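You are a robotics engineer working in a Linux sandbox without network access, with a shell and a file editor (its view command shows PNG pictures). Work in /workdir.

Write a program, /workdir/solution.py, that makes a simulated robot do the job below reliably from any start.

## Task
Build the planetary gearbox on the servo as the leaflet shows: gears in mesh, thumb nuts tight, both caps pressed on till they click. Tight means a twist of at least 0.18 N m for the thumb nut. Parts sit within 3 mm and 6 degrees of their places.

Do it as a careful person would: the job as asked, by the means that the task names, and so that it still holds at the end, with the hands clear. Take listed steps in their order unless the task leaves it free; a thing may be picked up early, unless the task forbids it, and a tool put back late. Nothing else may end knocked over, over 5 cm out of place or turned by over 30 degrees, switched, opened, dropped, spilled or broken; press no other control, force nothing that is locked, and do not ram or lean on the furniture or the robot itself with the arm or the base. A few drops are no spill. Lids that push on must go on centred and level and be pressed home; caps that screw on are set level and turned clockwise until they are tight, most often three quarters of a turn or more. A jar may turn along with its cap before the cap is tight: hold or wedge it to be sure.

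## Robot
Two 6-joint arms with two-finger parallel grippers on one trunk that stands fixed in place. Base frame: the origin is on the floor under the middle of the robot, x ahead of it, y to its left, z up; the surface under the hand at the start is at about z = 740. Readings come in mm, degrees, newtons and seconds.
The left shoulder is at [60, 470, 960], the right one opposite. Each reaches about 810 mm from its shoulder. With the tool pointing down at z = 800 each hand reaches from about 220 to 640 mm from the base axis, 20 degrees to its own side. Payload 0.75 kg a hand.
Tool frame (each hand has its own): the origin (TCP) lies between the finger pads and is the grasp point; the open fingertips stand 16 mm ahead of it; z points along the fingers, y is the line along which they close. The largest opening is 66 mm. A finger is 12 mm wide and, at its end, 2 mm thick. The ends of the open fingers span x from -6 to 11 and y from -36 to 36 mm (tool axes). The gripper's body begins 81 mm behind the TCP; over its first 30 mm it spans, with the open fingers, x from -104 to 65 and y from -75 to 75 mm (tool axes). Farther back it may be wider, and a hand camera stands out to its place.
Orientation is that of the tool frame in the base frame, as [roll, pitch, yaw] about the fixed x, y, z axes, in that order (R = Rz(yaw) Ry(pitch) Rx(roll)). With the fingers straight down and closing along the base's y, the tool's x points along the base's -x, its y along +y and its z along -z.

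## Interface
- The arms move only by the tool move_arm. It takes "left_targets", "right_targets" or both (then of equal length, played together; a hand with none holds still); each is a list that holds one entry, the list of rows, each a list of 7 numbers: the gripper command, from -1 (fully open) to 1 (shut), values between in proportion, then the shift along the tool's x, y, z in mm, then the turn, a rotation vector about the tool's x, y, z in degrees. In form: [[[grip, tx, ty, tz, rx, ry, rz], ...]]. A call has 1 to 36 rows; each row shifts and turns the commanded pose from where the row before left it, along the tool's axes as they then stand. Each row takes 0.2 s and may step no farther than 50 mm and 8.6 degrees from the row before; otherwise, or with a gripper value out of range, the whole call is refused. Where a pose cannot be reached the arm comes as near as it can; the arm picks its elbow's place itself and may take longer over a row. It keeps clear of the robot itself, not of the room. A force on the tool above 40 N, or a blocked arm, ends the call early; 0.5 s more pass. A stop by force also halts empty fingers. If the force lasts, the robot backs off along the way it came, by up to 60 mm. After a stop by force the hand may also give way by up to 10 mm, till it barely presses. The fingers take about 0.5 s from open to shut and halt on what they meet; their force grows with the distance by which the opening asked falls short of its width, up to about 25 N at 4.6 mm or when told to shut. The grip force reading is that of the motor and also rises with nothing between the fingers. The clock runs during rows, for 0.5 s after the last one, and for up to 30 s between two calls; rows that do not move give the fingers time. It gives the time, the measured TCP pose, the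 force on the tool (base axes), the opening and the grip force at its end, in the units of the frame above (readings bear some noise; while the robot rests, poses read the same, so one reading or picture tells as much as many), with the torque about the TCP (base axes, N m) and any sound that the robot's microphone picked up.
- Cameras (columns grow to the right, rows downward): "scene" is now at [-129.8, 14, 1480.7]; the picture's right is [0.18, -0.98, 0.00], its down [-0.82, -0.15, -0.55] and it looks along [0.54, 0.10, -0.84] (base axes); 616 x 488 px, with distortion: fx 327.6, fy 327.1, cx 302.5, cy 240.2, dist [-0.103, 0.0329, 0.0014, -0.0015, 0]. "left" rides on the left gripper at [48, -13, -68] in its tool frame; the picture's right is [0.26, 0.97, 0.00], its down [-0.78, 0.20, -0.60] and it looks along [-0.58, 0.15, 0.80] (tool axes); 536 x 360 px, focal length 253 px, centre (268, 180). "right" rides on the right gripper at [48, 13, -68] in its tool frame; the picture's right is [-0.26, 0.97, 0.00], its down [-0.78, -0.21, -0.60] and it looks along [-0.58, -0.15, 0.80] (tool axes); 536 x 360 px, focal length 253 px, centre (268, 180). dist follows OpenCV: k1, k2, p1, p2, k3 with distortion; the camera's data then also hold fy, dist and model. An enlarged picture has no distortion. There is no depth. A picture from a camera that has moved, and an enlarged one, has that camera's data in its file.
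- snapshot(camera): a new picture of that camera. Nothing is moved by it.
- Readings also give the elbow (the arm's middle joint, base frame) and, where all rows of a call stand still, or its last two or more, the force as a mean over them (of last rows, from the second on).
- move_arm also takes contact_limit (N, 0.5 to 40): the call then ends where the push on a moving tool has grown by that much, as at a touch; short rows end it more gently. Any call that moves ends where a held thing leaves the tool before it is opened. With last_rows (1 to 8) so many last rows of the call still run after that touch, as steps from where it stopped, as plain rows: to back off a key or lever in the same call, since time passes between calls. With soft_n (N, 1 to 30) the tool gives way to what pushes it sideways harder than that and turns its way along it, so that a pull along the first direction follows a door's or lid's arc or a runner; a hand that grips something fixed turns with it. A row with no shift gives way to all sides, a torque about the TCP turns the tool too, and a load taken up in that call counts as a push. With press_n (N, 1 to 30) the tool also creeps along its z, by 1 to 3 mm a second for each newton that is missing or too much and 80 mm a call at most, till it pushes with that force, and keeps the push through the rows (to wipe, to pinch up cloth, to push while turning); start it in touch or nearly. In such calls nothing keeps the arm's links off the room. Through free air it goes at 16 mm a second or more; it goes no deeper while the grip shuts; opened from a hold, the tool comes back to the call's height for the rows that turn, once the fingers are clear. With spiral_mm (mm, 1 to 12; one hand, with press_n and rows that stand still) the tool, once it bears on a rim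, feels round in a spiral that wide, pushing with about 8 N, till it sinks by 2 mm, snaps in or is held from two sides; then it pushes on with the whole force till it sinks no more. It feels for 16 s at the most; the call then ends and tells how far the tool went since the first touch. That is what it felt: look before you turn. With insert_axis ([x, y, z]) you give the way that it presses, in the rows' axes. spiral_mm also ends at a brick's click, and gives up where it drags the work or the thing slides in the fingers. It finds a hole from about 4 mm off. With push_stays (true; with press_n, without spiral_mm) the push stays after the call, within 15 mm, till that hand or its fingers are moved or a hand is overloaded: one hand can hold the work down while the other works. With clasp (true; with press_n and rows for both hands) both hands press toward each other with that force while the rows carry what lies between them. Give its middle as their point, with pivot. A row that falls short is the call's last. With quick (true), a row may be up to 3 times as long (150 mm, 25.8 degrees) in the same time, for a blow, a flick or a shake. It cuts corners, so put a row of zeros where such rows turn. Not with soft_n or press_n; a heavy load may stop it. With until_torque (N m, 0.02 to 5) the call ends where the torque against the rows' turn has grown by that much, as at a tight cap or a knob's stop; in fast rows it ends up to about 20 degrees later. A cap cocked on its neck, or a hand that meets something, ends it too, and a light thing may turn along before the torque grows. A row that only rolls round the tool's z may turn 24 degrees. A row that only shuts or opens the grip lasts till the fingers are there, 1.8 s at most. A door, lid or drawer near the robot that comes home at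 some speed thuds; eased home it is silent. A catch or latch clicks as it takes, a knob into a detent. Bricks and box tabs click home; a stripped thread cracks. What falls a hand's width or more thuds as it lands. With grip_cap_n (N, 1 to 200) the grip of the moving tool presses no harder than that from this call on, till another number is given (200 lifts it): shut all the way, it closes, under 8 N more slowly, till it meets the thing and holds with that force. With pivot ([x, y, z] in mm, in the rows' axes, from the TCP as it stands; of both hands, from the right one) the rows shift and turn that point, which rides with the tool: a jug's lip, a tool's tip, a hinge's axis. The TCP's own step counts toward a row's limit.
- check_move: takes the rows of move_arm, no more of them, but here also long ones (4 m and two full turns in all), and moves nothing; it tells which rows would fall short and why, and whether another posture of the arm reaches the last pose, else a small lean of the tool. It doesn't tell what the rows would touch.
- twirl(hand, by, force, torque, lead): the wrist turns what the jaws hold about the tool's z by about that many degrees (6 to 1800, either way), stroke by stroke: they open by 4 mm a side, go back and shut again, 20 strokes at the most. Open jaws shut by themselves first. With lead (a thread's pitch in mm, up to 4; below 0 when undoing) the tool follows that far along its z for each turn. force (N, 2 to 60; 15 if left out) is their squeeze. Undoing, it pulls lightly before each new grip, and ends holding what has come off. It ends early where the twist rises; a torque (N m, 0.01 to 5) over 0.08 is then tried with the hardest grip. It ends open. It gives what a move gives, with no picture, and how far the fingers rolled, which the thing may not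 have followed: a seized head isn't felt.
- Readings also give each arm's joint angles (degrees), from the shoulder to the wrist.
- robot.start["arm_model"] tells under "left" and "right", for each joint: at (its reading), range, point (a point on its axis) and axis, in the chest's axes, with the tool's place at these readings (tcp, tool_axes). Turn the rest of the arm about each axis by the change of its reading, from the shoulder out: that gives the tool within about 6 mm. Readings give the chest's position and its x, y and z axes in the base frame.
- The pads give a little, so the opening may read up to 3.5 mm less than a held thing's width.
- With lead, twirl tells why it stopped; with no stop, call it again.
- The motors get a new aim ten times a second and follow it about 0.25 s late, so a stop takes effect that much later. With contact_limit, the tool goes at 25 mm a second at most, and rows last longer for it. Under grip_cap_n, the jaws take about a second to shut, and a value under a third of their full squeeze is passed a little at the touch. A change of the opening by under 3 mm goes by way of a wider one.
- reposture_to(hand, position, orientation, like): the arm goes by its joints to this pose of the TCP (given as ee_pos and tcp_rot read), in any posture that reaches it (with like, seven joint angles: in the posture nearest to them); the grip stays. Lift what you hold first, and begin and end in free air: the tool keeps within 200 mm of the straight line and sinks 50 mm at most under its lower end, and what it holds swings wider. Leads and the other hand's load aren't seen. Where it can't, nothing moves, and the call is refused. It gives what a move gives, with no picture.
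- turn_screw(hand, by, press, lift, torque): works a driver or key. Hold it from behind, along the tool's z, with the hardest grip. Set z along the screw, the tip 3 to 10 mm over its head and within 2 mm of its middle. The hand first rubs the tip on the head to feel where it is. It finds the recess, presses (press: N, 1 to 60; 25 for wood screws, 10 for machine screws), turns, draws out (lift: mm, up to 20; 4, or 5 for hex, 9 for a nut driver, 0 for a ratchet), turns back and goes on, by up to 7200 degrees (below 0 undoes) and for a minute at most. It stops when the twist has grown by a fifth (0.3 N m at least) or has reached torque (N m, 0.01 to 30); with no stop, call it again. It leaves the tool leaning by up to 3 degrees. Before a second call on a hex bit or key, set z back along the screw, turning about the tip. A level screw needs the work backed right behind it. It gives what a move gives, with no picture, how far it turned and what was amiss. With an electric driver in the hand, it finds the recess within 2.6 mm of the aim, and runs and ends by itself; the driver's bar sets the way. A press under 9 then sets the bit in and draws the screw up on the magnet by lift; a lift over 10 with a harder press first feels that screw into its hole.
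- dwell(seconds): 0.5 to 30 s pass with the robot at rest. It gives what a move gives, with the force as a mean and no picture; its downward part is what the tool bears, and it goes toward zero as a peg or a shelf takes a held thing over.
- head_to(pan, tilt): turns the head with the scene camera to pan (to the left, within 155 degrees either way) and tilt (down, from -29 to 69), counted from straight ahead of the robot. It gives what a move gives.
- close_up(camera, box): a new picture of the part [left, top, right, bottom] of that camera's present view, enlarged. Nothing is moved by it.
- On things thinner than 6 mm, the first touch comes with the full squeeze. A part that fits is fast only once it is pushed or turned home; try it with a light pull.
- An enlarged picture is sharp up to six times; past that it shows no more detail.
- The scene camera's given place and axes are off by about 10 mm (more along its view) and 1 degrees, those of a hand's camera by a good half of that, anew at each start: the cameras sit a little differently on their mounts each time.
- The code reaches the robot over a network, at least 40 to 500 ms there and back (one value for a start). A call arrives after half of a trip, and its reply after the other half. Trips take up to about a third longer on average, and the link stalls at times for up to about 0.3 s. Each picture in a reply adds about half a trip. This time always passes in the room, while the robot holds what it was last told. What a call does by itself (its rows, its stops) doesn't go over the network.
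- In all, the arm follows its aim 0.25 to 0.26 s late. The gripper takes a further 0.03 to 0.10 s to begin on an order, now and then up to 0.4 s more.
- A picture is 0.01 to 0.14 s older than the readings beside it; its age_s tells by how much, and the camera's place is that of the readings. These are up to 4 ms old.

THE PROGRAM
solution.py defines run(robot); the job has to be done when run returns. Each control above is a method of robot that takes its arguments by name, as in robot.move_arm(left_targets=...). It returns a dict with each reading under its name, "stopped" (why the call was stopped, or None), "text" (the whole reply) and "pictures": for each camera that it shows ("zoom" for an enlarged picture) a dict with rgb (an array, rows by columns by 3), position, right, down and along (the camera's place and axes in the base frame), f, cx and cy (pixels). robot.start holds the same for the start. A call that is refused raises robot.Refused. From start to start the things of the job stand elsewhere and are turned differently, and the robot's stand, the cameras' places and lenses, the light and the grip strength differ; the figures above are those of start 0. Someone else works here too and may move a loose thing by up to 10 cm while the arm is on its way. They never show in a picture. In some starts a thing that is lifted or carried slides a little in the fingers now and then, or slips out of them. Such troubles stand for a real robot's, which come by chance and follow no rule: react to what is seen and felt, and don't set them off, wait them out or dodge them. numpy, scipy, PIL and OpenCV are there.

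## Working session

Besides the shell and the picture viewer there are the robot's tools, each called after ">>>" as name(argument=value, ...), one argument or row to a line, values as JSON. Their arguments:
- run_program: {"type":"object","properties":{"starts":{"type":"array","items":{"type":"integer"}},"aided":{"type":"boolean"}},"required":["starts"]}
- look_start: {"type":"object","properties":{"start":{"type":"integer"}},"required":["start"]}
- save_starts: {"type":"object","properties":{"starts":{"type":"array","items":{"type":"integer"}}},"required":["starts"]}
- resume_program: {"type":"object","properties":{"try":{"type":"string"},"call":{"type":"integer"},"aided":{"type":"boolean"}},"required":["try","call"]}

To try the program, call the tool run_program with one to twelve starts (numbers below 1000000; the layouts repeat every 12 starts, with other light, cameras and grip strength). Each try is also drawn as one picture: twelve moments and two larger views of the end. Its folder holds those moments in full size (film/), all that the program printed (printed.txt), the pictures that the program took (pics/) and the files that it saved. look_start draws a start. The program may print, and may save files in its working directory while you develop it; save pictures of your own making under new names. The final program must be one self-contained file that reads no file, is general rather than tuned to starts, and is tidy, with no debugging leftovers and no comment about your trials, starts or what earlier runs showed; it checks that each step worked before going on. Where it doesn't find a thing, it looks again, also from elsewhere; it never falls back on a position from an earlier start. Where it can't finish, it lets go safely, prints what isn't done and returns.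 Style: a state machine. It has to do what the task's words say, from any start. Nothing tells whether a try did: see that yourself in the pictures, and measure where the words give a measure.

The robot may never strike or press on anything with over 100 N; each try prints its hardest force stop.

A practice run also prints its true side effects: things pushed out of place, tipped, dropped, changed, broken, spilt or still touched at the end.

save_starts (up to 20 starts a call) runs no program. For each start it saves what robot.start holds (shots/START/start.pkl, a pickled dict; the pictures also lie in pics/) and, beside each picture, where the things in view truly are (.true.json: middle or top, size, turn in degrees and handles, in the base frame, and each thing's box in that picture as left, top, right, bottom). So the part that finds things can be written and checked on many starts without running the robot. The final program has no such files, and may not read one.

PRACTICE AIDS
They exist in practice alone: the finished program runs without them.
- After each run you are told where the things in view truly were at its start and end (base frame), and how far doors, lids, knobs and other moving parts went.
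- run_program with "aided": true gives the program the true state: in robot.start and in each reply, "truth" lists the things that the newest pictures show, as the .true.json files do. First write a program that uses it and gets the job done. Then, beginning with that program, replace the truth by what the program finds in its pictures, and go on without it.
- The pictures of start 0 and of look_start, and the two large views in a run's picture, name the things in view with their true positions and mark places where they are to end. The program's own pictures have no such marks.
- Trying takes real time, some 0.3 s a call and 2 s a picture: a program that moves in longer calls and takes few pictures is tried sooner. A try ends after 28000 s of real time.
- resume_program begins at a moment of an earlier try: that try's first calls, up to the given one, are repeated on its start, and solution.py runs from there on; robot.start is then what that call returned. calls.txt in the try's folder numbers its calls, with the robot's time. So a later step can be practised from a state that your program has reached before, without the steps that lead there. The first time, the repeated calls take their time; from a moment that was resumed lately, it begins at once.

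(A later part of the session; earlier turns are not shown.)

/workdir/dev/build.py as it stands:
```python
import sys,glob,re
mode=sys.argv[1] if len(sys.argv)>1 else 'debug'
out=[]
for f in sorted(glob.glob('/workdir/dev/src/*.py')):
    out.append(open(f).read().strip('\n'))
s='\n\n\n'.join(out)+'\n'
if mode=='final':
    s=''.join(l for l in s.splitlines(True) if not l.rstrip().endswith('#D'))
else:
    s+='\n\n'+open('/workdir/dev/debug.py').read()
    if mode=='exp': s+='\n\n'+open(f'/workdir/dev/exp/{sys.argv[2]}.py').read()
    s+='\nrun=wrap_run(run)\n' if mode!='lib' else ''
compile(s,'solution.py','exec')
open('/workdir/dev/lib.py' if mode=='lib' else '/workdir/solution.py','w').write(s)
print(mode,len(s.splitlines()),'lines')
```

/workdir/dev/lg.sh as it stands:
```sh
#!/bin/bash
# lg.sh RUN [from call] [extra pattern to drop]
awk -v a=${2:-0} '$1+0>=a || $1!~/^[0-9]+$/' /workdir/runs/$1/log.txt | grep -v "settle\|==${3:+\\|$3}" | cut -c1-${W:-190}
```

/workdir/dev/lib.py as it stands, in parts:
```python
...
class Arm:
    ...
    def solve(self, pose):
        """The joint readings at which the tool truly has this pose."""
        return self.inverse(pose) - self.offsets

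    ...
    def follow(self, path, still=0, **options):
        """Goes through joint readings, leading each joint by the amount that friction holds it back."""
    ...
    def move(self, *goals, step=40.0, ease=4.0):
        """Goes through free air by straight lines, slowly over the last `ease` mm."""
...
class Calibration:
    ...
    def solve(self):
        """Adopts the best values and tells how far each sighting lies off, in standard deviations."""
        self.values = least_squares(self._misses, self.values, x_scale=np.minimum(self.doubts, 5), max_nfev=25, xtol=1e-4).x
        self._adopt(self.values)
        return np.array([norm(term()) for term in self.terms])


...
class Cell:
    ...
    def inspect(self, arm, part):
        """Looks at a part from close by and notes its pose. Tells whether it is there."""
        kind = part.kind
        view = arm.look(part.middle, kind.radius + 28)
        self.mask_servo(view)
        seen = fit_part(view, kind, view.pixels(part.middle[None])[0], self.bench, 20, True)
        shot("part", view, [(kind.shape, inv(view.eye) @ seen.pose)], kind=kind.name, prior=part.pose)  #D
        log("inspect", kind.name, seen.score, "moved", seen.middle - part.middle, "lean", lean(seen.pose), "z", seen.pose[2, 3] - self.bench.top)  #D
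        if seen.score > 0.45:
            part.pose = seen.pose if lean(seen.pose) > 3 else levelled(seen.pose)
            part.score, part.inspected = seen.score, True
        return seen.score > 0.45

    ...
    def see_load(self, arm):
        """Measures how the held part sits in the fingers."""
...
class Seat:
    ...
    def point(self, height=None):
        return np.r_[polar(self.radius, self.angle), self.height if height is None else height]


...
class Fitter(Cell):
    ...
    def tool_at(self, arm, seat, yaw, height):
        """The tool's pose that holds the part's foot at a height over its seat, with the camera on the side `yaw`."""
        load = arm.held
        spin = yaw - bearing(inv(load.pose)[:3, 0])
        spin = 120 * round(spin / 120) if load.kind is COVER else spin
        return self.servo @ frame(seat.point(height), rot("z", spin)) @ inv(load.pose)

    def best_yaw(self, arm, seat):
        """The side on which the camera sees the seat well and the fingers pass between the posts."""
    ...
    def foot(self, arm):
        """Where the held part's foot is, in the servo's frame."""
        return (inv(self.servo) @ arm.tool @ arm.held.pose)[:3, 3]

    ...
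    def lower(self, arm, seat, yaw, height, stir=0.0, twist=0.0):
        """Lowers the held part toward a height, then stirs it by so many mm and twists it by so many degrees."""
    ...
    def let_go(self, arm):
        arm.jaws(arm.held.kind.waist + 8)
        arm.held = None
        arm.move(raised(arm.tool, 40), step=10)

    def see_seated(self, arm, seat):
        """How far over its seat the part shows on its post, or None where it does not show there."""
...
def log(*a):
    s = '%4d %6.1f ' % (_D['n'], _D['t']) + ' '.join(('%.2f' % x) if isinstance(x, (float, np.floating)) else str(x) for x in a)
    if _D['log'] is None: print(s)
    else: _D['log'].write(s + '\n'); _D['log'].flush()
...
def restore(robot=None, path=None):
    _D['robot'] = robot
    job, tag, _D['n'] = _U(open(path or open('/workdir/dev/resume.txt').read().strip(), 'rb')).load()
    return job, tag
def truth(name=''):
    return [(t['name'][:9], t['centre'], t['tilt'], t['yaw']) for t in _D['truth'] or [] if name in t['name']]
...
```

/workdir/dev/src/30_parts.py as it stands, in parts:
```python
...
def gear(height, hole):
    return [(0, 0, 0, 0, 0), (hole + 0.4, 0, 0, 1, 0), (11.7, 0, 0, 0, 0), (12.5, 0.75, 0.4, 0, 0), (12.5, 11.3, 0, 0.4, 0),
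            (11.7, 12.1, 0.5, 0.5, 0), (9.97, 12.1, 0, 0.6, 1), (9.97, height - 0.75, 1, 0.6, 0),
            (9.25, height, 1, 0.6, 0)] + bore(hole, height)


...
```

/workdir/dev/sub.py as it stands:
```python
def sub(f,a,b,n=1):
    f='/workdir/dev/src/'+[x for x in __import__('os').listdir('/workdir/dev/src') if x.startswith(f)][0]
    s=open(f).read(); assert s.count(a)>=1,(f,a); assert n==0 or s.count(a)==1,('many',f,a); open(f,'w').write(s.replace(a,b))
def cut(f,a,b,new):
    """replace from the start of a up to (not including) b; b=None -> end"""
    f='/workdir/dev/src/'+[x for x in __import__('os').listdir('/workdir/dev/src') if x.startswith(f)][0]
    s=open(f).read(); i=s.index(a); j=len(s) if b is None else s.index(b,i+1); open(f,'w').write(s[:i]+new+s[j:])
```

```bash
cd /workdir/dev; python3 - <<'E'
from sub import *
sub('30','(12.5, 11.3, 0, 0.4, 0)','(12.5, 11.45, 0, 0.4, 0)')
sub('30','(11.7, 12.1, 0.5, 0.5, 0), (9.97, 12.1,','(11.7, 12.25, 0.5, 0.5, 0), (9.97, 12.25,')
sub('80','seen.score > 0.45','seen.score > 0.38',0)
E
cat > exp/e8.py <<'E'
def run(robot):
    c,tag=restore(robot); L=c.left; seat=c.todo[0]; yaw=c.best_yaw(L,seat)
    for h in (88,84,80,76,72,68,64,60,56,52):
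        c.lower(L,seat,yaw,h) if h>82 else L.follow([L.solve(c.tool_at(L,seat,yaw,z)) for z in (h+2,h)],still=2)
        log(h,c.foot(L),L.force,L.width)
        if 'click' in L.reply['text'] or L.reply['stopped']: break
    c.see_load(L); log(c.foot(L))
    L.move(c.tool_at(L,seat,yaw,c.foot(L)[2]))
    c.let_go(L); c.see_seated(L,seat); log(truth('magnet'))
    c.mounted.append((seat.kind, seat.point())); c.todo.pop(0)
    c.run('decide')
E
echo /workdir/runs/015_start0/ck/289.pkl > resume.txt; python3 build.py exp e8
```

```text
exp 1745 lines
```

>>> resume_program(
  try="015_start0",
  call=289,
  aided=true,
)

```text
start 0: the program ran to its end; ended at 869 s after 201 calls; force stops 0; side effects: gb nut1 is still touched; gb nut1 does not stay where it was left; picture: runs/016_start0/film.png
truly, at the start (base frame, mm): gearbox servo middle [540.0, 120.0, 794.0], turned -90.0 degrees; ring gear middle [594.0, 287.0, 758.0], turned -74.0 degrees; flanged bush middle [575.0, 384.0, 760.0], turned 61.0 degrees; planet gear middle [661.0, 434.0, 760.0], turned 39.0 degrees; flanged bush middle [401.0, 37.0, 760.0], turned 143.0 degrees; planet gear middle [503.0, 389.0, 760.0], turned -86.0 degrees; flanged bush middle [419.0, 191.0, 760.0], turned 179.0 degrees; planet gear middle [301.0, 177.0, 751.0], turned 35.0 degrees; sun gear middle [331.0, 268.0, 755.0], turned 149.0 degrees; spacer sleeve middle [334.0, -185.0, 755.0], turned -152.0 degrees; spacer sleeve middle [324.0, 46.0, 755.0], turned 76.0 degrees; spacer sleeve middle [405.0, -172.0, 764.0], turned -119.0 degrees; gearbox cover middle [609.0, -134.0, 760.0], turned -93.0 degrees; magnet cap middle [355.0, 209.0, 747.0], turned -4.0 degrees; thumb nut middle [481.0, 308.0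, 756.0], turned 139.0 degrees; thumb nut middle [348.0, -45.0, 747.0], turned 89.0 degrees
truly, at the end (base frame, mm): gearbox servo middle [475.0, 162.0, 794.0], turned -83.0 degrees; ring gear middle [475.0, 162.0, 802.0], turned -58.0 degrees; flanged bush middle [458.0, 187.0, 808.0], turned -158.0 degrees; planet gear middle [463.0, 135.0, 809.0], turned -114.0 degrees; flanged bush middle [463.0, 135.0, 808.0], turned 66.0 degrees; planet gear middle [505.0, 165.0, 809.0], turned -79.0 degrees; flanged bush middle [505.0, 166.0, 808.0], turned -135.0 degrees; planet gear middle [458.0, 187.0, 809.0], turned -167.0 degrees; sun gear middle [476.0, 162.0, 813.0], turned 136.0 degrees; spacer sleeve middle [412.0, 155.0, 808.0], turned 109.0 degrees; spacer sleeve middle [501.0, 221.0, 808.0], turned -160.0 degrees; spacer sleeve middle [513.0, 111.0, 808.0], turned -102.0 degrees; gearbox cover middle [474.0, 163.0, 834.0], turned 36.0 degrees; magnet cap middle [476.0, 162.0, 837.0], turned -66.0 degrees; thumb nut middle [483.0, 307.0, 756.0], turned 139.0 degrees; thumb nut middle [500.0, 222.0, 844.0], turned -144.0 degrees
```

```bash
cd /workdir/dev; ./lg.sh 016_start0
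```

```text
 290  508.3 lower magnet cap 88 0.00 foot [ 0.27 -0.8  87.79] lean 0.10 [ 0.8 -0.8  1.4] 17.10
 290  508.3 88 [ 0.27 -0.8  87.79] [ 0.8 -0.8  1.4] 17.10
 291  509.8 lower magnet cap 84 0.00 foot [ 0.54 -0.43 82.67] lean 0.18 [ 0.1 -0.4  1.4] 17.10
 291  509.8 84 [ 0.54 -0.43 82.67] [ 0.1 -0.4  1.4] 17.10
 292  511.3   >> move_arm heard: snap
 292  511.3 80 [ 0.52 -0.08 80.35] [-1.5  0.7  8.8] 17.10
 293  512.8 76 [ 0.63 -0.12 80.22] [-5.3  3.1 10.6] 17.10
 294  514.4 72 [ 0.76 -0.38 80.08] [-4.8  4.8 13.9] 17.10
 295  515.9 68 [ 1.43 -2.14 77.57] [-3.5  3.5 14.6] 16.50
 296  517.4 64 [ 1.79 -2.31 76.8 ] [-5.7  3.9 19.5] 16.50
 297  519.0 60 [ 2.03 -2.42 76.74] [-9.2  6.7 24.8] 16.50
 298  520.5 56 [ 2.83 -2.9  76.43] [-11.2   7.7  30.2] 16.50
 299  522.0 52 [ 4.72 -4.36 76.49] [-11.8   8.1  35.6] 16.50
 300  522.0 load 0.84 0.60 shift [ 2.1  -0.05 -3.77  0.26  2.16 -0.08] pose [-0.04 -0.   -1.    4.88  0.07 15.08] sd [ 0.19  0.15  0.29  0.66  0.49 31.62]
 300  522.0 [ 3.37 -2.25 80.26]
 301  523.5   >> move_arm heard: pop
 304  526.8 servo 0.59 0.82 shift [ 2.47 -2.37  0.14  0.37  0.05  0.02]
 305  526.8 seated magnet cap 0.77 116.35 1.00 [0.57 0.38 0.91] 0.43
 305  526.8 [('magnet ca', [476.0, 162.0, 837.0], 0, -66.0)]
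 305  526.8 grasp left spacer sleeve [325.38  52.25 753.43] -57.56 0 0.19 fit
 308  531.8 inspect spacer sleeve 0.85 moved [-0.2  -0.94  0.3 ] lean 0.31 z -9.07
 312  538.2 gripped 13.80 24.70 [-0.92 -1.3  -0.17  0.04 -0.11 -0.32]
 316  549.3 load 0.74 0.60 shift [-0.3   0.23 -0.81  0.22 -0.33  0.38] pose [ 0.    0.   -1.    2.04  0.16 34.36] sd [ 0.15  0.12  0.37  0.27  0.22 31.62]
 317  549.3 servo 0.63 0.29 shift [ 0.7  -0.31 -0.55  0.41 -0.03 -0.87]
 319  554.3 lower spacer sleeve 80.00 0.00 foot [ 0.97 -1.5  84.88] lean 0.40 [-0.5  0.5 10.9] 13.80
 320  561.0 lower spacer sleeve 78.88 1.20 foot [ 1.57 -1.66 85.12] lean 0.60 [ 1.8 -1.5  2.7] 13.80
 321  567.8 lower spacer sleeve 79.12 2.40 foot [-0.24  1.07 78.25] lean 0.53 [ 0.  -0.8 -1.5] 13.80
 322  569.9 lower spacer sleeve 69.25 0.00 foot [ 0.64  0.85 69.47] lean 0.17 [-1.1  1.   1.1] 13.80
 323  572.0 lower spacer sleeve 60.47 0.00 foot [ 0.47  0.87 60.49] lean 0.43 [-0.6  1.9  2. ] 13.80
 324  574.1 lower spacer sleeve 51.49 0.00 foot [ 0.23  0.84 51.12] lean 0.36 [-2.2  2.6  3. ] 13.80
 325  576.2 lower spacer sleeve 42.12 0.00 foot [ 0.03  0.7  42.8 ] lean 0.32 [-1.5  2.2  6.5] 13.80
 328  579.3 servo 0.63 0.32 shift [ 0.71  0.12 -0.3   0.05 -0.09 -0.61]
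 329  579.3 seated spacer sleeve 0.69 97.98 0.75 [-1.01  0.19 -0.43] 0.72
 329  579.3 [('gearbox s', [476.0, 162.0, 794.0], 0, -83.0)] [('spacer sl', [334.0, -185.0, 755.0], 0, -152.0), ('spacer sl', [501.0, 221.0, 808.0], 0, -160.0), ('spacer sl', [409.0, -173.0,
 329  579.3 grasp right spacer sleeve [ 336.82 -179.8   753.39] 46.34 0 0.04 land
 334  591.6 inspect spacer sleeve 0.87 moved [1.47 0.06 0.28] lean 0.36 z -9.14
 338  598.0 gripped 13.90 25.40 [ 0.37  1.37 -0.22  0.08  0.04 -0.18]
 339  600.4 landing 4.51 [338.    24.   738.81] [59.58 56.65 52.75  0.95 72.13 -0.76]
 342  604.9 load 0.81 0.61 shift [ 0.33 -0.11  0.84  0.46 -0.23 -0.07] pose [ 0.    0.01 -1.    1.34 -0.3  36.07] sd [ 0.14  0.08  0.35  0.22  0.22 31.62]
 345  610.2 put down [ 1.08  1.22  0.76 -0.03  0.44  0.01] [-1.4 -2.4  7. ]
 347  614.5 grasp left spacer sleeve [336.25  23.4  753.81] -58.25 0 0.22 fit
 352  625.9 inspect spacer sleeve 0.85 moved [ 1.62  0.24 -0.07] lean 0.36 z -9.07
 356  631.9 gripped 14.00 24.80 [-1.57  0.77  0.1  -0.19 -0.26 -0.09]
 360  641.1 load 0.79 0.64 shift [-0.6   0.16 -0.39 -0.94 -0.58  0.38] pose [ 0.01 -0.01 -1.    2.41  0.56 34.53] sd [ 0.13  0.12  0.35  0.24  0.21 31.62]
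 361  641.1 servo 0.77 0.29 shift [-0.46 -2.27  0.1   0.36 -0.57  0.95]
 364  647.7 lower spacer sleeve 81.41 0.00 foot [ 0.72 -0.18 80.38] lean 0.25 [-1.4  0.7  2.4] 14.00
 365  649.9 lower spacer sleeve 71.38 0.00 foot [ 0.73 -0.58 70.62] lean 0.33 [0.3 0.2 1.7] 14.00
 366  652.0 lower spacer sleeve 61.62 0.00 foot [ 0.83 -0.21 61.04] lean 0.25 [0.9 0.  1. ] 14.00
 367  654.1 lower spacer sleeve 52.04 0.00 foot [ 0.33 -0.3  50.91] lean 0.28 [-1.3  0.7  0.6] 14.00
 368  656.2 lower spacer sleeve 41.91 0.00 foot [ 0.55 -0.47 43.67] lean 0.11 [-0.8  1.5 10. ] 14.00
 371  659.5 servo 0.71 0.29 shift [ 0.79  1.47  0.78  0.52 -0.3  -0.98]
 372  659.5 seated spacer sleeve 0.84 136.82 0.74 [-0.18 -1.14 -1.27] 0.31
 372  659.5 [('gearbox s', [476.0, 162.0, 794.0], 0, -83.0)] [('spacer sl', [412.0, 155.0, 808.0], 0, 109.0), ('spacer sl', [501.0, 221.0, 808.0], 0, -160.0), ('spacer sl', [409.0, -173.0, 7
 372  659.5 grasp right spacer sleeve [ 407.4  -165.5   762.44] 41.23 0 0.04 land
 378  677.1 inspect spacer sleeve 0.83 moved [ 5.97 -1.18 -0.44] lean 0.34 z -0.81
 378  677.1 rethink the spacer sleeve lies otherwise than it seemed
 378  677.1 grasp right spacer sleeve [ 413.45 -166.71  761.99] 40.62 0 0.04 land
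 381  680.5 inspect spacer sleeve 0.79 moved [-0.2  -0.08 -0.02] lean 0.29 z -0.84
 384  686.0 gripped 13.70 24.80 [ 0.3   0.    0.16  0.02 -0.15 -0.36]
 385  688.3 landing 4.32 [374.    12.   738.81] [55.84 58.93 48.24  1.02 74.17  1.01]
 388  692.9 load 0.77 0.58 shift [-0.09 -0.15  0.26  0.47 -0.33 -0.13] pose [ 0.    0.01 -1.    1.07 -0.34 35.11] sd [ 0.15  0.07  0.36  0.23  0.23 31.62]
 391  697.8 put down [-0.98  0.6   0.87  0.01 -0.01  0.03] [-2.  -0.7  1.6]
 393  701.3 grasp left spacer sleeve [374.06  13.15 753.81] -55.49 0 0.22 fit
 398  712.4 inspect spacer sleeve 0.82 moved [ 1.46  0.11 -0.2 ] lean 0.31 z -9.20
 406  723.0 gripped 13.70 24.60 [ 0.43 -0.32 -0.07  0.09 -0.17 -0.65]
 410  729.6 load 0.81 0.58 shift [-0.21  0.31 -0.52 -0.2  -0.28  0.22] pose [ 0.   -0.01 -1.    0.84  0.4  34.55] sd [ 0.15  0.11  0.36  0.25  0.22 31.62]
 411  729.6 servo 0.68 0.29 shift [ 1.59  0.66 -0.47  0.37 -0.47  1.56]
 415  736.9 lower spacer sleeve 81.65 0.00 foot [ 0.32  0.25 81.76] lean 0.07 [-0.1 -0.2  0.1] 13.70
 416  739.0 lower spacer sleeve 72.76 0.00 foot [ 0.2  -0.1  74.23] lean 0.10 [ 3.9 -0.1  1.2] 13.70
 417  741.2 lower spacer sleeve 65.23 0.00 foot [ 0.25 -0.01 65.92] lean 0.29 [ 2.4 -2.6  0.5] 13.70
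 418  743.3 lower spacer sleeve 56.92 0.00 foot [ 0.22  0.07 58.29] lean 0.25 [ 0.6 -0.6  2. ] 13.70
 419  745.4 lower spacer sleeve 49.29 0.00 foot [ 0.17  0.2  50.09] lean 0.18 [0.1 1.4 2.2] 13.70
 420  747.5 lower spacer sleeve 41.09 0.00 foot [ 0.22  0.2  43.13] lean 0.13 [-3.1  1.7  4. ] 13.70
 423  751.0 servo 0.64 0.39 shift [-1.22  0.49  0.25  0.35 -0.17 -0.82]
 424  751.0 seated spacer sleeve 0.84 135.43 0.78 [ 0.87  0.36 -1.11] 0.14
 424  751.0 [('gearbox s', [475.0, 162.0, 794.0], 0, -83.0)] [('spacer sl', [412.0, 155.0, 808.0], 0, 109.0), ('spacer sl', [501.0, 221.0, 808.0], 0, -160.0), ('spacer sl', [513.0, 111.0, 80
 424  751.0 grasp right cover [ 610.93 -125.82  757.82] 31.99 24 3.65 land
 429  762.9 inspect cover 0.89 moved [ 4.38 -0.33 -0.53] lean 0.18 z -1.21
 435  771.9 gripped 35.50 24.60 [-1.05  0.26  0.99  0.17 -0.19  0.22]
 436  774.2 landing 10.12 [314.    96.   738.81] [ 60.58  54.79  62.25  19.63  45.31 -44.11]
 439  780.7 load 0.84 0.45 shift [-0.31 -0.09 -0.05  0.06 -0.21  0.06] pose [-0.41 -0.   -0.91  8.66 -0.09 23.46] sd [0.12 0.18 0.13 0.18 0.14 0.26]
 442  785.5 put down [-0.45 -0.23  0.68 -0.15 -0.09 -0.03] [-2.8 -3.9  5. ]
 444  789.8 grasp left cover [314.11  96.74 749.51] -85.74 0 1.12 fit
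 449  802.8 inspect cover 0.87 moved [ 2.88 -0.27  0.69] lean 0.40 z -8.31
 453  809.5 gripped 35.20 25.10 [ 1.46  0.32  0.63  0.14 -0.02  0.17]
 457  817.7 load 0.83 0.45 shift [ 0.1   0.04  0.1  -0.05 -0.13  0.22] pose [ 0.   -0.   -1.    0.12  0.05 23.47] sd [0.11 0.12 0.12 0.18 0.18 0.38]
 458  817.7 servo 0.56 0.49 shift [ 0.4   0.15  0.12 -0.12  0.07  0.01]
 460  822.9 lower cover 80.30 0.00 foot [-1.17 -0.63 82.5 ] lean 0.20 [ 0.5 -0.3  1.8] 35.00
 461  825.0 lower cover 73.50 0.00 foot [-0.34 -0.09 74.88] lean 0.49 [ 1.2 -0.6  1.6] 35.00
 462  826.7 lower cover 70.50 0.00 foot [-0.26 -0.21 73.36] lean 0.33 [-1.5 -0.2  4.7] 35.00
 465  830.0 servo 0.52 0.77 shift [ 0.01 -0.07 -0.31 -0.07  0.27  0.07]
 466  830.0 seated cover 0.86 274.13 0.94 [-0.82  0.33 -0.78] 0.33
 466  830.0 [('gearbox s', [475.0, 162.0, 794.0], 0, -83.0)] [('gearbox c', [474.0, 163.0, 834.0], 0, 36.0)]
 466  830.0 grasp left thumb nut [349.62 -38.54 745.74] -60.33 0 0.48 fit
 469  835.5 inspect thumb nut 0.73 moved [-0.   -0.05  1.63] lean 0.75 z -7.44
 479  848.5 gripped 24.80 24.90 [-0.73 -0.29 -1.38  0.03 -0.58  0.18]
 483  859.6 load 0.74 0.70 shift [ 0.09  0.05 -0.33  0.43  0.54 -0.03] pose [-0.02  0.01 -1.    1.13 -0.03 21.53] sd [ 0.21  0.19  0.28  0.58  0.65 31.62]
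 484  859.6 servo 0.64 0.34 shift [-0.47  0.38 -0.23 -0.13 -0.19 -0.33]
 490  868.5 real 590 s, cpu 11 s
```

```bash
cd /workdir; wc -l dev/src/*; ls runs
```

```text
   24 dev/src/00_head.py
   76 dev/src/10_geom.py
  275 dev/src/20_vision.py
  125 dev/src/30_parts.py
  222 dev/src/40_arm.py
   91 dev/src/50_calib.py
  160 dev/src/60_bench.py
  117 dev/src/70_plan.py
  270 dev/src/80_cell.py
  165 dev/src/85_fit.py
  120 dev/src/90_job.py
 1645 total
002_start0
003_start0
004_start0
004_start5
004_start9
005_start0
005_start5
005_start9
006_start0
006_start1
006_start10
006_start11
006_start2
006_start3
006_start4
006_start5
006_start6
006_start7
006_start8
006_start9
007_start0
007_start3
008_start0
009_start0
010_start0
011_start0
012_start0
013_start0
014_start0
015_start0
016_start0
```

```bash
cd /workdir/dev; cat src/00* src/10* src/40*
```

```text
"""Builds the planetary gearbox on the servo, in the leaflet's order.

Units are mm, degrees and newtons; poses are 4 x 4 matrices in the base frame unless named otherwise.
"""
import itertools

import cv2
import numpy as np
from numpy.linalg import inv, norm
from scipy.optimize import least_squares
from scipy.spatial.transform import Rotation

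cv2.setNumThreads(1)

EDGE_SLOPE = 0.04     # step of log brightness per pixel that counts as half an edge
EDGE_NOISE = 3.0      # pixels of doubt per edge point, allowing for errors that neighbours share


class Trouble(Exception):
    """A step did not go as planned."""


class Rethink(Trouble):
    """A closer look has changed what is known of a part."""
# ---------------------------------------------------------------- geometry

def rot(axis, degrees):
    return Rotation.from_euler(axis, degrees, degrees=True).as_matrix()


def rotvec(matrix):
    return np.degrees(Rotation.from_matrix(matrix).as_rotvec())


def frame(position=(0, 0, 0), axes=np.eye(3)):
    pose = np.eye(4)
    pose[:3, :3], pose[:3, 3] = axes, position
    return pose


def nudge(step):
    """Pose of a small motion: shift in mm, then rotation vector in degrees."""
    return frame(step[:3], cv2.Rodrigues(np.radians(np.asarray(step[3:6], float)))[0])


def gap(a, b):
    """The small motion that leads from pose a to pose b, in a's axes."""
    step = inv(a) @ b
    return np.r_[step[:3, 3], rotvec(step[:3, :3])]


def carry_over(pose):
    """The matrix that restates a small motion of a frame in the axes in which `pose` gives that frame."""
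    axes = pose[:3, :3]
    return np.block([[axes, np.radians(np.cross(pose[:3, 3], axes.T).T)], [np.zeros((3, 3)), axes]])


def doubt(deviations, pose=np.eye(4)):
    """Covariance of a small motion, from its standard deviations in the frame that `pose` gives."""
    root = carry_over(pose) * np.asarray(deviations, float)
    return root @ root.T


def place(pose, points):
    return np.asarray(points, float) @ pose[:3, :3].T + pose[:3, 3]


def polar(radius, degrees):
    return radius * np.array([np.cos(np.radians(degrees)), np.sin(np.radians(degrees))])


def bearing(vector):
    return np.degrees(np.arctan2(vector[1], vector[0]))


def wrap(degrees, period=360.0):
    return (degrees + period / 2) % period - period / 2


def raised(pose, height):
    return frame((0, 0, height)) @ pose


def lean(pose):
    """Angle between a pose's z axis and the vertical."""
    return np.degrees(np.arccos(np.clip(pose[2, 2], -1, 1)))


def levelled(pose):
    return frame(pose[:3, 3], rot("z", bearing(pose[:3, 0])))


def about_y(radians):
    cos, sin = np.cos(radians), np.sin(radians)
    return np.array([[cos, 0, sin], [0, 1, 0], [-sin, 0, cos]])


def about_z(radians):
    cos, sin = np.cos(radians), np.sin(radians)
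    return np.array([[cos, -sin, 0], [sin, cos, 0], [0, 0, 1]])
# ---------------------------------------------------------------- the arms

TOOL_LENGTH, FOREARM, UPPER_ARM, WRIST_REACH = 199.72, 300.0, np.array([59.5, 0.0, 300.0]), 599.0
FINGERS_DOWN = np.diag([-1.0, 1.0, -1.0])
OPEN_WIDTH, FINGERTIP = 66.0, np.array([0.0, 0.0, 16.0])
JOINT_LOW = np.array([-170, -95, 26, -120, 14, -168.0])
JOINT_HIGH = np.array([170, 68.5, 165, 120, 122, 168.0])
FRICTION = np.array([0.14, 0, 0.38, 0.18, 0.25, 0.25])    # degrees by which a moving joint trails its command
SHOULDER_DROOP, SHOULDER_FRICTION, ELBOW_DROOP = -0.00245, 0.00175, -0.38    # the first two per mm of the wrist's reach


class Arm:
    """One arm: its kinematics with calibrated errors, its camera, and moves that allow for friction."""

    def __init__(self, robot, side):
        self.robot, self.side = robot, side
        self.sign = -1 if side == "left" else 1
        self.shoulder = np.add(robot.start["chest position"], robot.start["arm_model"][side]["point"][1])
        self.offsets = np.zeros(6)
        self.heading = np.zeros(6)
        self.trims = np.zeros((2, 6))
        self.grip = -1.0
        self.held = None
        self._read(robot.start)
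        self.command = self.forward(self.joints)
        picture = robot.start["pictures"][side]
        self.camera = Camera(robot, side, picture)
        self.mount = self.stated_mount = inv(self.command) @ camera_pose(picture)

    # kinematics

    def forward(self, joints):
        a, b, c, d, e, f = np.radians(joints)
        axes = about_z(self.sign * a) @ about_y(b)
        elbow = self.shoulder + axes @ UPPER_ARM
        axes = axes @ about_y(c)
        wrist = elbow + FOREARM * axes[:, 2]
        axes = axes @ about_z(self.sign * d) @ about_y(e) @ about_z(self.sign * f)
        return frame(wrist + TOOL_LENGTH * axes[:, 2], axes)

    def inverse(self, pose):
        """Joint angles for a pose; the arm is stretched out where the pose is too far away."""
        wrist = pose[:3, 3] - TOOL_LENGTH * pose[:3, 2] - self.shoulder
        upper, crook = norm(UPPER_ARM), np.arctan2(UPPER_ARM[0], UPPER_ARM[2])
        bend = np.arccos(np.clip((wrist @ wrist - upper ** 2 - FOREARM ** 2) / (2 * upper * FOREARM), -1, 1))
        swing = np.arctan2(wrist[1], wrist[0])
        lift = (np.arctan2(np.hypot(*wrist[:2]), wrist[2]) - crook
                - np.arctan2(FOREARM * np.sin(bend), upper + FOREARM * np.cos(bend)))
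        hand = (about_z(swing) @ about_y(lift + bend + crook)).T @ pose[:3, :3]
        return np.degrees([self.sign * swing, lift, bend + crook, self.sign * np.arctan2(hand[1, 2], hand[0, 2]),
                           np.arccos(np.clip(hand[2, 2], -1, 1)), self.sign * np.arctan2(hand[2, 1], -hand[2, 0])])

    def solve(self, pose):
        """The joint readings at which the tool truly has this pose."""
        return self.inverse(pose) - self.offsets

    def reaches(self, pose, spare=0.0):
        joints = self.solve(pose)
        return bool((joints >= JOINT_LOW + spare).all() and (joints <= JOINT_HIGH).all())

    def within_reach(self, pose):
        """A pose, drawn in toward the shoulder if the arm would be all but stretched there."""
        wrist = pose[:3, 3] - TOOL_LENGTH * pose[:3, 2] - self.shoulder
        excess = np.hypot(*wrist[:2]) - np.sqrt(max(WRIST_REACH ** 2 - wrist[2] ** 2, 0))
        return frame((*polar(-max(excess, 0), bearing(wrist)), 0)) @ pose

    def distance(self, point):
        return np.hypot(*(point[:2] - self.shoulder[:2]))

    def stance(self, point, tilt=0.0, roll=0.0):
        """A tool pose with the fingers down, tilted outward and rolled; at roll 0 the camera is on the near side."""
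        swing = bearing(np.asarray(point) - self.shoulder)
        return frame(point, rot("z", swing) @ rot("y", -tilt) @ rot("z", roll) @ FINGERS_DOWN)

    def _attitude(self, pose):
        axes = rot("z", -bearing(pose[:3, 3] - self.shoulder)) @ pose[:3, :3] @ FINGERS_DOWN
        return Rotation.from_matrix(axes).as_euler("XYZ", degrees=True)

    def _with_attitude(self, point, attitude):
        return frame(point, rot("z", bearing(point - self.shoulder)) @ rot("XYZ", attitude) @ FINGERS_DOWN)

    @property
    def tool(self):
        return self.forward(self.joints + self.offsets)

    # readings

    def _polish(self, joints, pose):
        """Joint angles that agree with a pose reading, which has finer steps than they have."""
        here = self.forward(joints)
        rows = np.array([gap(here, self.forward(joints + 0.01 * unit)) * 100 for unit in np.eye(6)]).T
        return joints + np.linalg.solve(rows.T @ rows + 0.3 * np.eye(6), rows.T @ gap(here, pose))

    def _read(self, reply):
        side = self.side
        pose = frame(reply[side + "_ee_pos"], rot("xyz", reply[side + "_tcp_rot"]))
        self.joints = self._polish(np.delete(reply[side + "_joint angles"], 2), pose)
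        self.width = reply[side + "_width"]
        self.force = np.array(reply[side + "_wrist_force"])
        self.reply = reply

    def call(self, control, **options):
        """Runs one of the robot's own controls, after which the commanded pose is no longer known."""
        self._read(getattr(self.robot, control)(**options))
        self._lose_step()
        return self.reply

    def _lose_step(self):
        self.heading = np.zeros(6)
        self.command = self.forward(self.joints + self.lead(self.joints))

    def rest(self, seconds=0.5):
        self._read(self.robot.dwell(seconds=seconds))

    # moves

    def lead(self, joints):
        """How far the command must lie beyond a joint's angle for it to get there, against weight and friction."""
        reach = 306 * np.sin(np.radians(joints[1] + 11.2)) + FOREARM * np.sin(np.radians(joints[1] + joints[2]))
        lead = self.heading * FRICTION + np.abs(self.heading) * np.where(self.heading > 0, *self.trims)
        return lead + [0, reach * (SHOULDER_DROOP + self.heading[1] * SHOULDER_FRICTION), ELBOW_DROOP, 0, 0, 0]

    def send(self, commands, **options):
        """Plays commanded poses as rows. Tells whether all of them ran."""
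        rows = []
        for command in commands:
            step = gap(self.command, command)
            count = int(max(norm(step[:3]) / 48, norm(step[3:]) / 8.4)) + 1
            for k in range(count, 0, -1):
                step = gap(self.command, command) / k
                rows.append([float(self.grip), *map(float, step)])
                self.command = self.command @ nudge(step)
        for first in range(0, len(rows), 36):
            self._read(self.robot.move_arm(**{self.side + "_targets": [rows[first:first + 36]]}, **options))
            if self.reply["stopped"] or "out of reach" in self.reply["text"]:
                self._lose_step()
                self.command = self.forward(self.joints)
                return False
        return True

    def follow(self, path, still=0, **options):
        """Goes through joint readings, leading each joint by the amount that friction holds it back."""
        last, aim, commands = self.joints, self.inverse(self.command), []
        for joints in path:
            moving = np.abs(joints - last) > 0.04
            self.heading = np.where(moving, np.sign(joints - last), self.heading)
            last = np.where(moving, joints, last)
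            aim = np.where(moving, joints + self.lead(joints), aim)
            aim[2] = max(aim[2], 15)
            commands.append(self.forward(aim))
        return self.send(commands + commands[-1:] * still, **options)

    def _learn(self, goal, before):
        """Adjusts the lead of the joints that were to move, by how far they fell short."""
        asked = np.abs(goal - before) > 0.04
        self.trims[(self.heading < 0).astype(int), range(6)] += 0.6 * asked * np.clip(goal - self.joints, -0.6, 0.6)
        self.trims = np.clip(self.trims, -1.2, 1.2)

    def line(self, start, goal, step=40.0, turn=7.0):
        """Tool poses along a straight line."""
        first, last = self._attitude(start), self._attitude(goal)
        run = goal[:3, 3] - start[:3, 3]
        count = int(max(norm(run) / step, norm(last - first) / turn)) + 1
        return [self._with_attitude(start[:3, 3] + share * run, first + share * (last - first))
                for share in np.arange(1, count + 1) / count]

    def move(self, *goals, step=40.0, ease=4.0):
        """Goes through free air by straight lines, slowly over the last `ease` mm."""
        stops = [self.tool, *goals]
        if not self.reaches(goals[-1], -9):
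            raise Trouble(f"the {self.side} arm cannot get there")
        path = [self.solve(pose) for start, goal in zip(stops, goals) for pose in self.line(start, goal, step)]
        before = path[-2] if len(path) > 1 else self.joints
        length = max(norm(gap(self.forward(before), self.forward(path[-1])) * [1, 1, 1, 2, 2, 2]), 1e-6)
        if length > 2 * ease:
            path[-1:-1] = [path[-1] + (before - path[-1]) * ease * k / length for k in (1.0, 0.3)]
        if not self.follow(path, still=1):
            raise Trouble(f"the {self.side} arm was stopped on its way")

    def settle(self, goal, across=0.6, along=1.5, tries=6):
        """Corrects small errors until the fingertips are within the given mm of the goal, sideways and in height."""
        for attempt in range(tries + 1):
            miss = place(self.tool, FINGERTIP) - place(goal, FINGERTIP)
            twist = norm(gap(self.tool, goal)[3:])
            log("   settle", miss, twist, self.solve(goal) - self.joints, self.heading.astype(int))  #D
            if max(np.hypot(*miss[:2]) / across, abs(miss[2]) / along, twist / 1.2) < 1 + 0.12 * attempt:
                return True
            if attempt == tries:
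                return False
            before, joints = self.joints, self._cheapest(goal)
            self.follow([joints], still=1)
            self._learn(joints, before)

    def _cheapest(self, goal):
        """Joint readings that bring the fingertips to the goal while the wrist, which sticks and slips, stays as it is."""
        joints = self.solve(goal)
        keep = np.abs(joints - self.joints) < [0, 0, 0, 0.45, 0.45, 0.6]
        joints = np.where(keep, self.joints, joints)
        tips = [place(self.forward(joints + self.offsets + 0.01 * unit), FINGERTIP) for unit in np.eye(7, 6, -1)[:4]]
        rows = (np.array(tips[1:]) - tips[0]).T * 100
        joints[:3] += np.linalg.solve(rows.T @ rows + 0.05 * np.eye(3), rows.T @ (place(goal, FINGERTIP) - tips[0]))
        return joints

    def synchronise(self):
        """Makes the commanded pose known again, by naming it outright. For free air only."""
        self._lose_step()
        command = self.command
        self._read(self.robot.reposture_to(
            hand=self.side, position=command[:3, 3].tolist(), like=self.reply[self.side + "_joint angles"],
            orientation=Rotation.from_matrix(command[:3, :3]).as_euler("xyz", degrees=True).tolist()))

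    def jaws(self, width, **options):
        """Opens the fingers to a width, or shuts them with width 0."""
        self.grip = 1 - 2 * min(width, OPEN_WIDTH) / OPEN_WIDTH
        self.send([self.command] * 2, **options)

    def look(self, point=None, radius=0.0):
        """A picture from the hand's camera with the fingers left out, enlarged round a ball where one is given."""
        view = self.camera.look(self.tool @ self.mount, point, radius)
        for patch in Fingers(self.width).patches():
            view.blank(place(inv(self.mount), patch), 1.5 * view.f / self.camera.focal)
        return view
```

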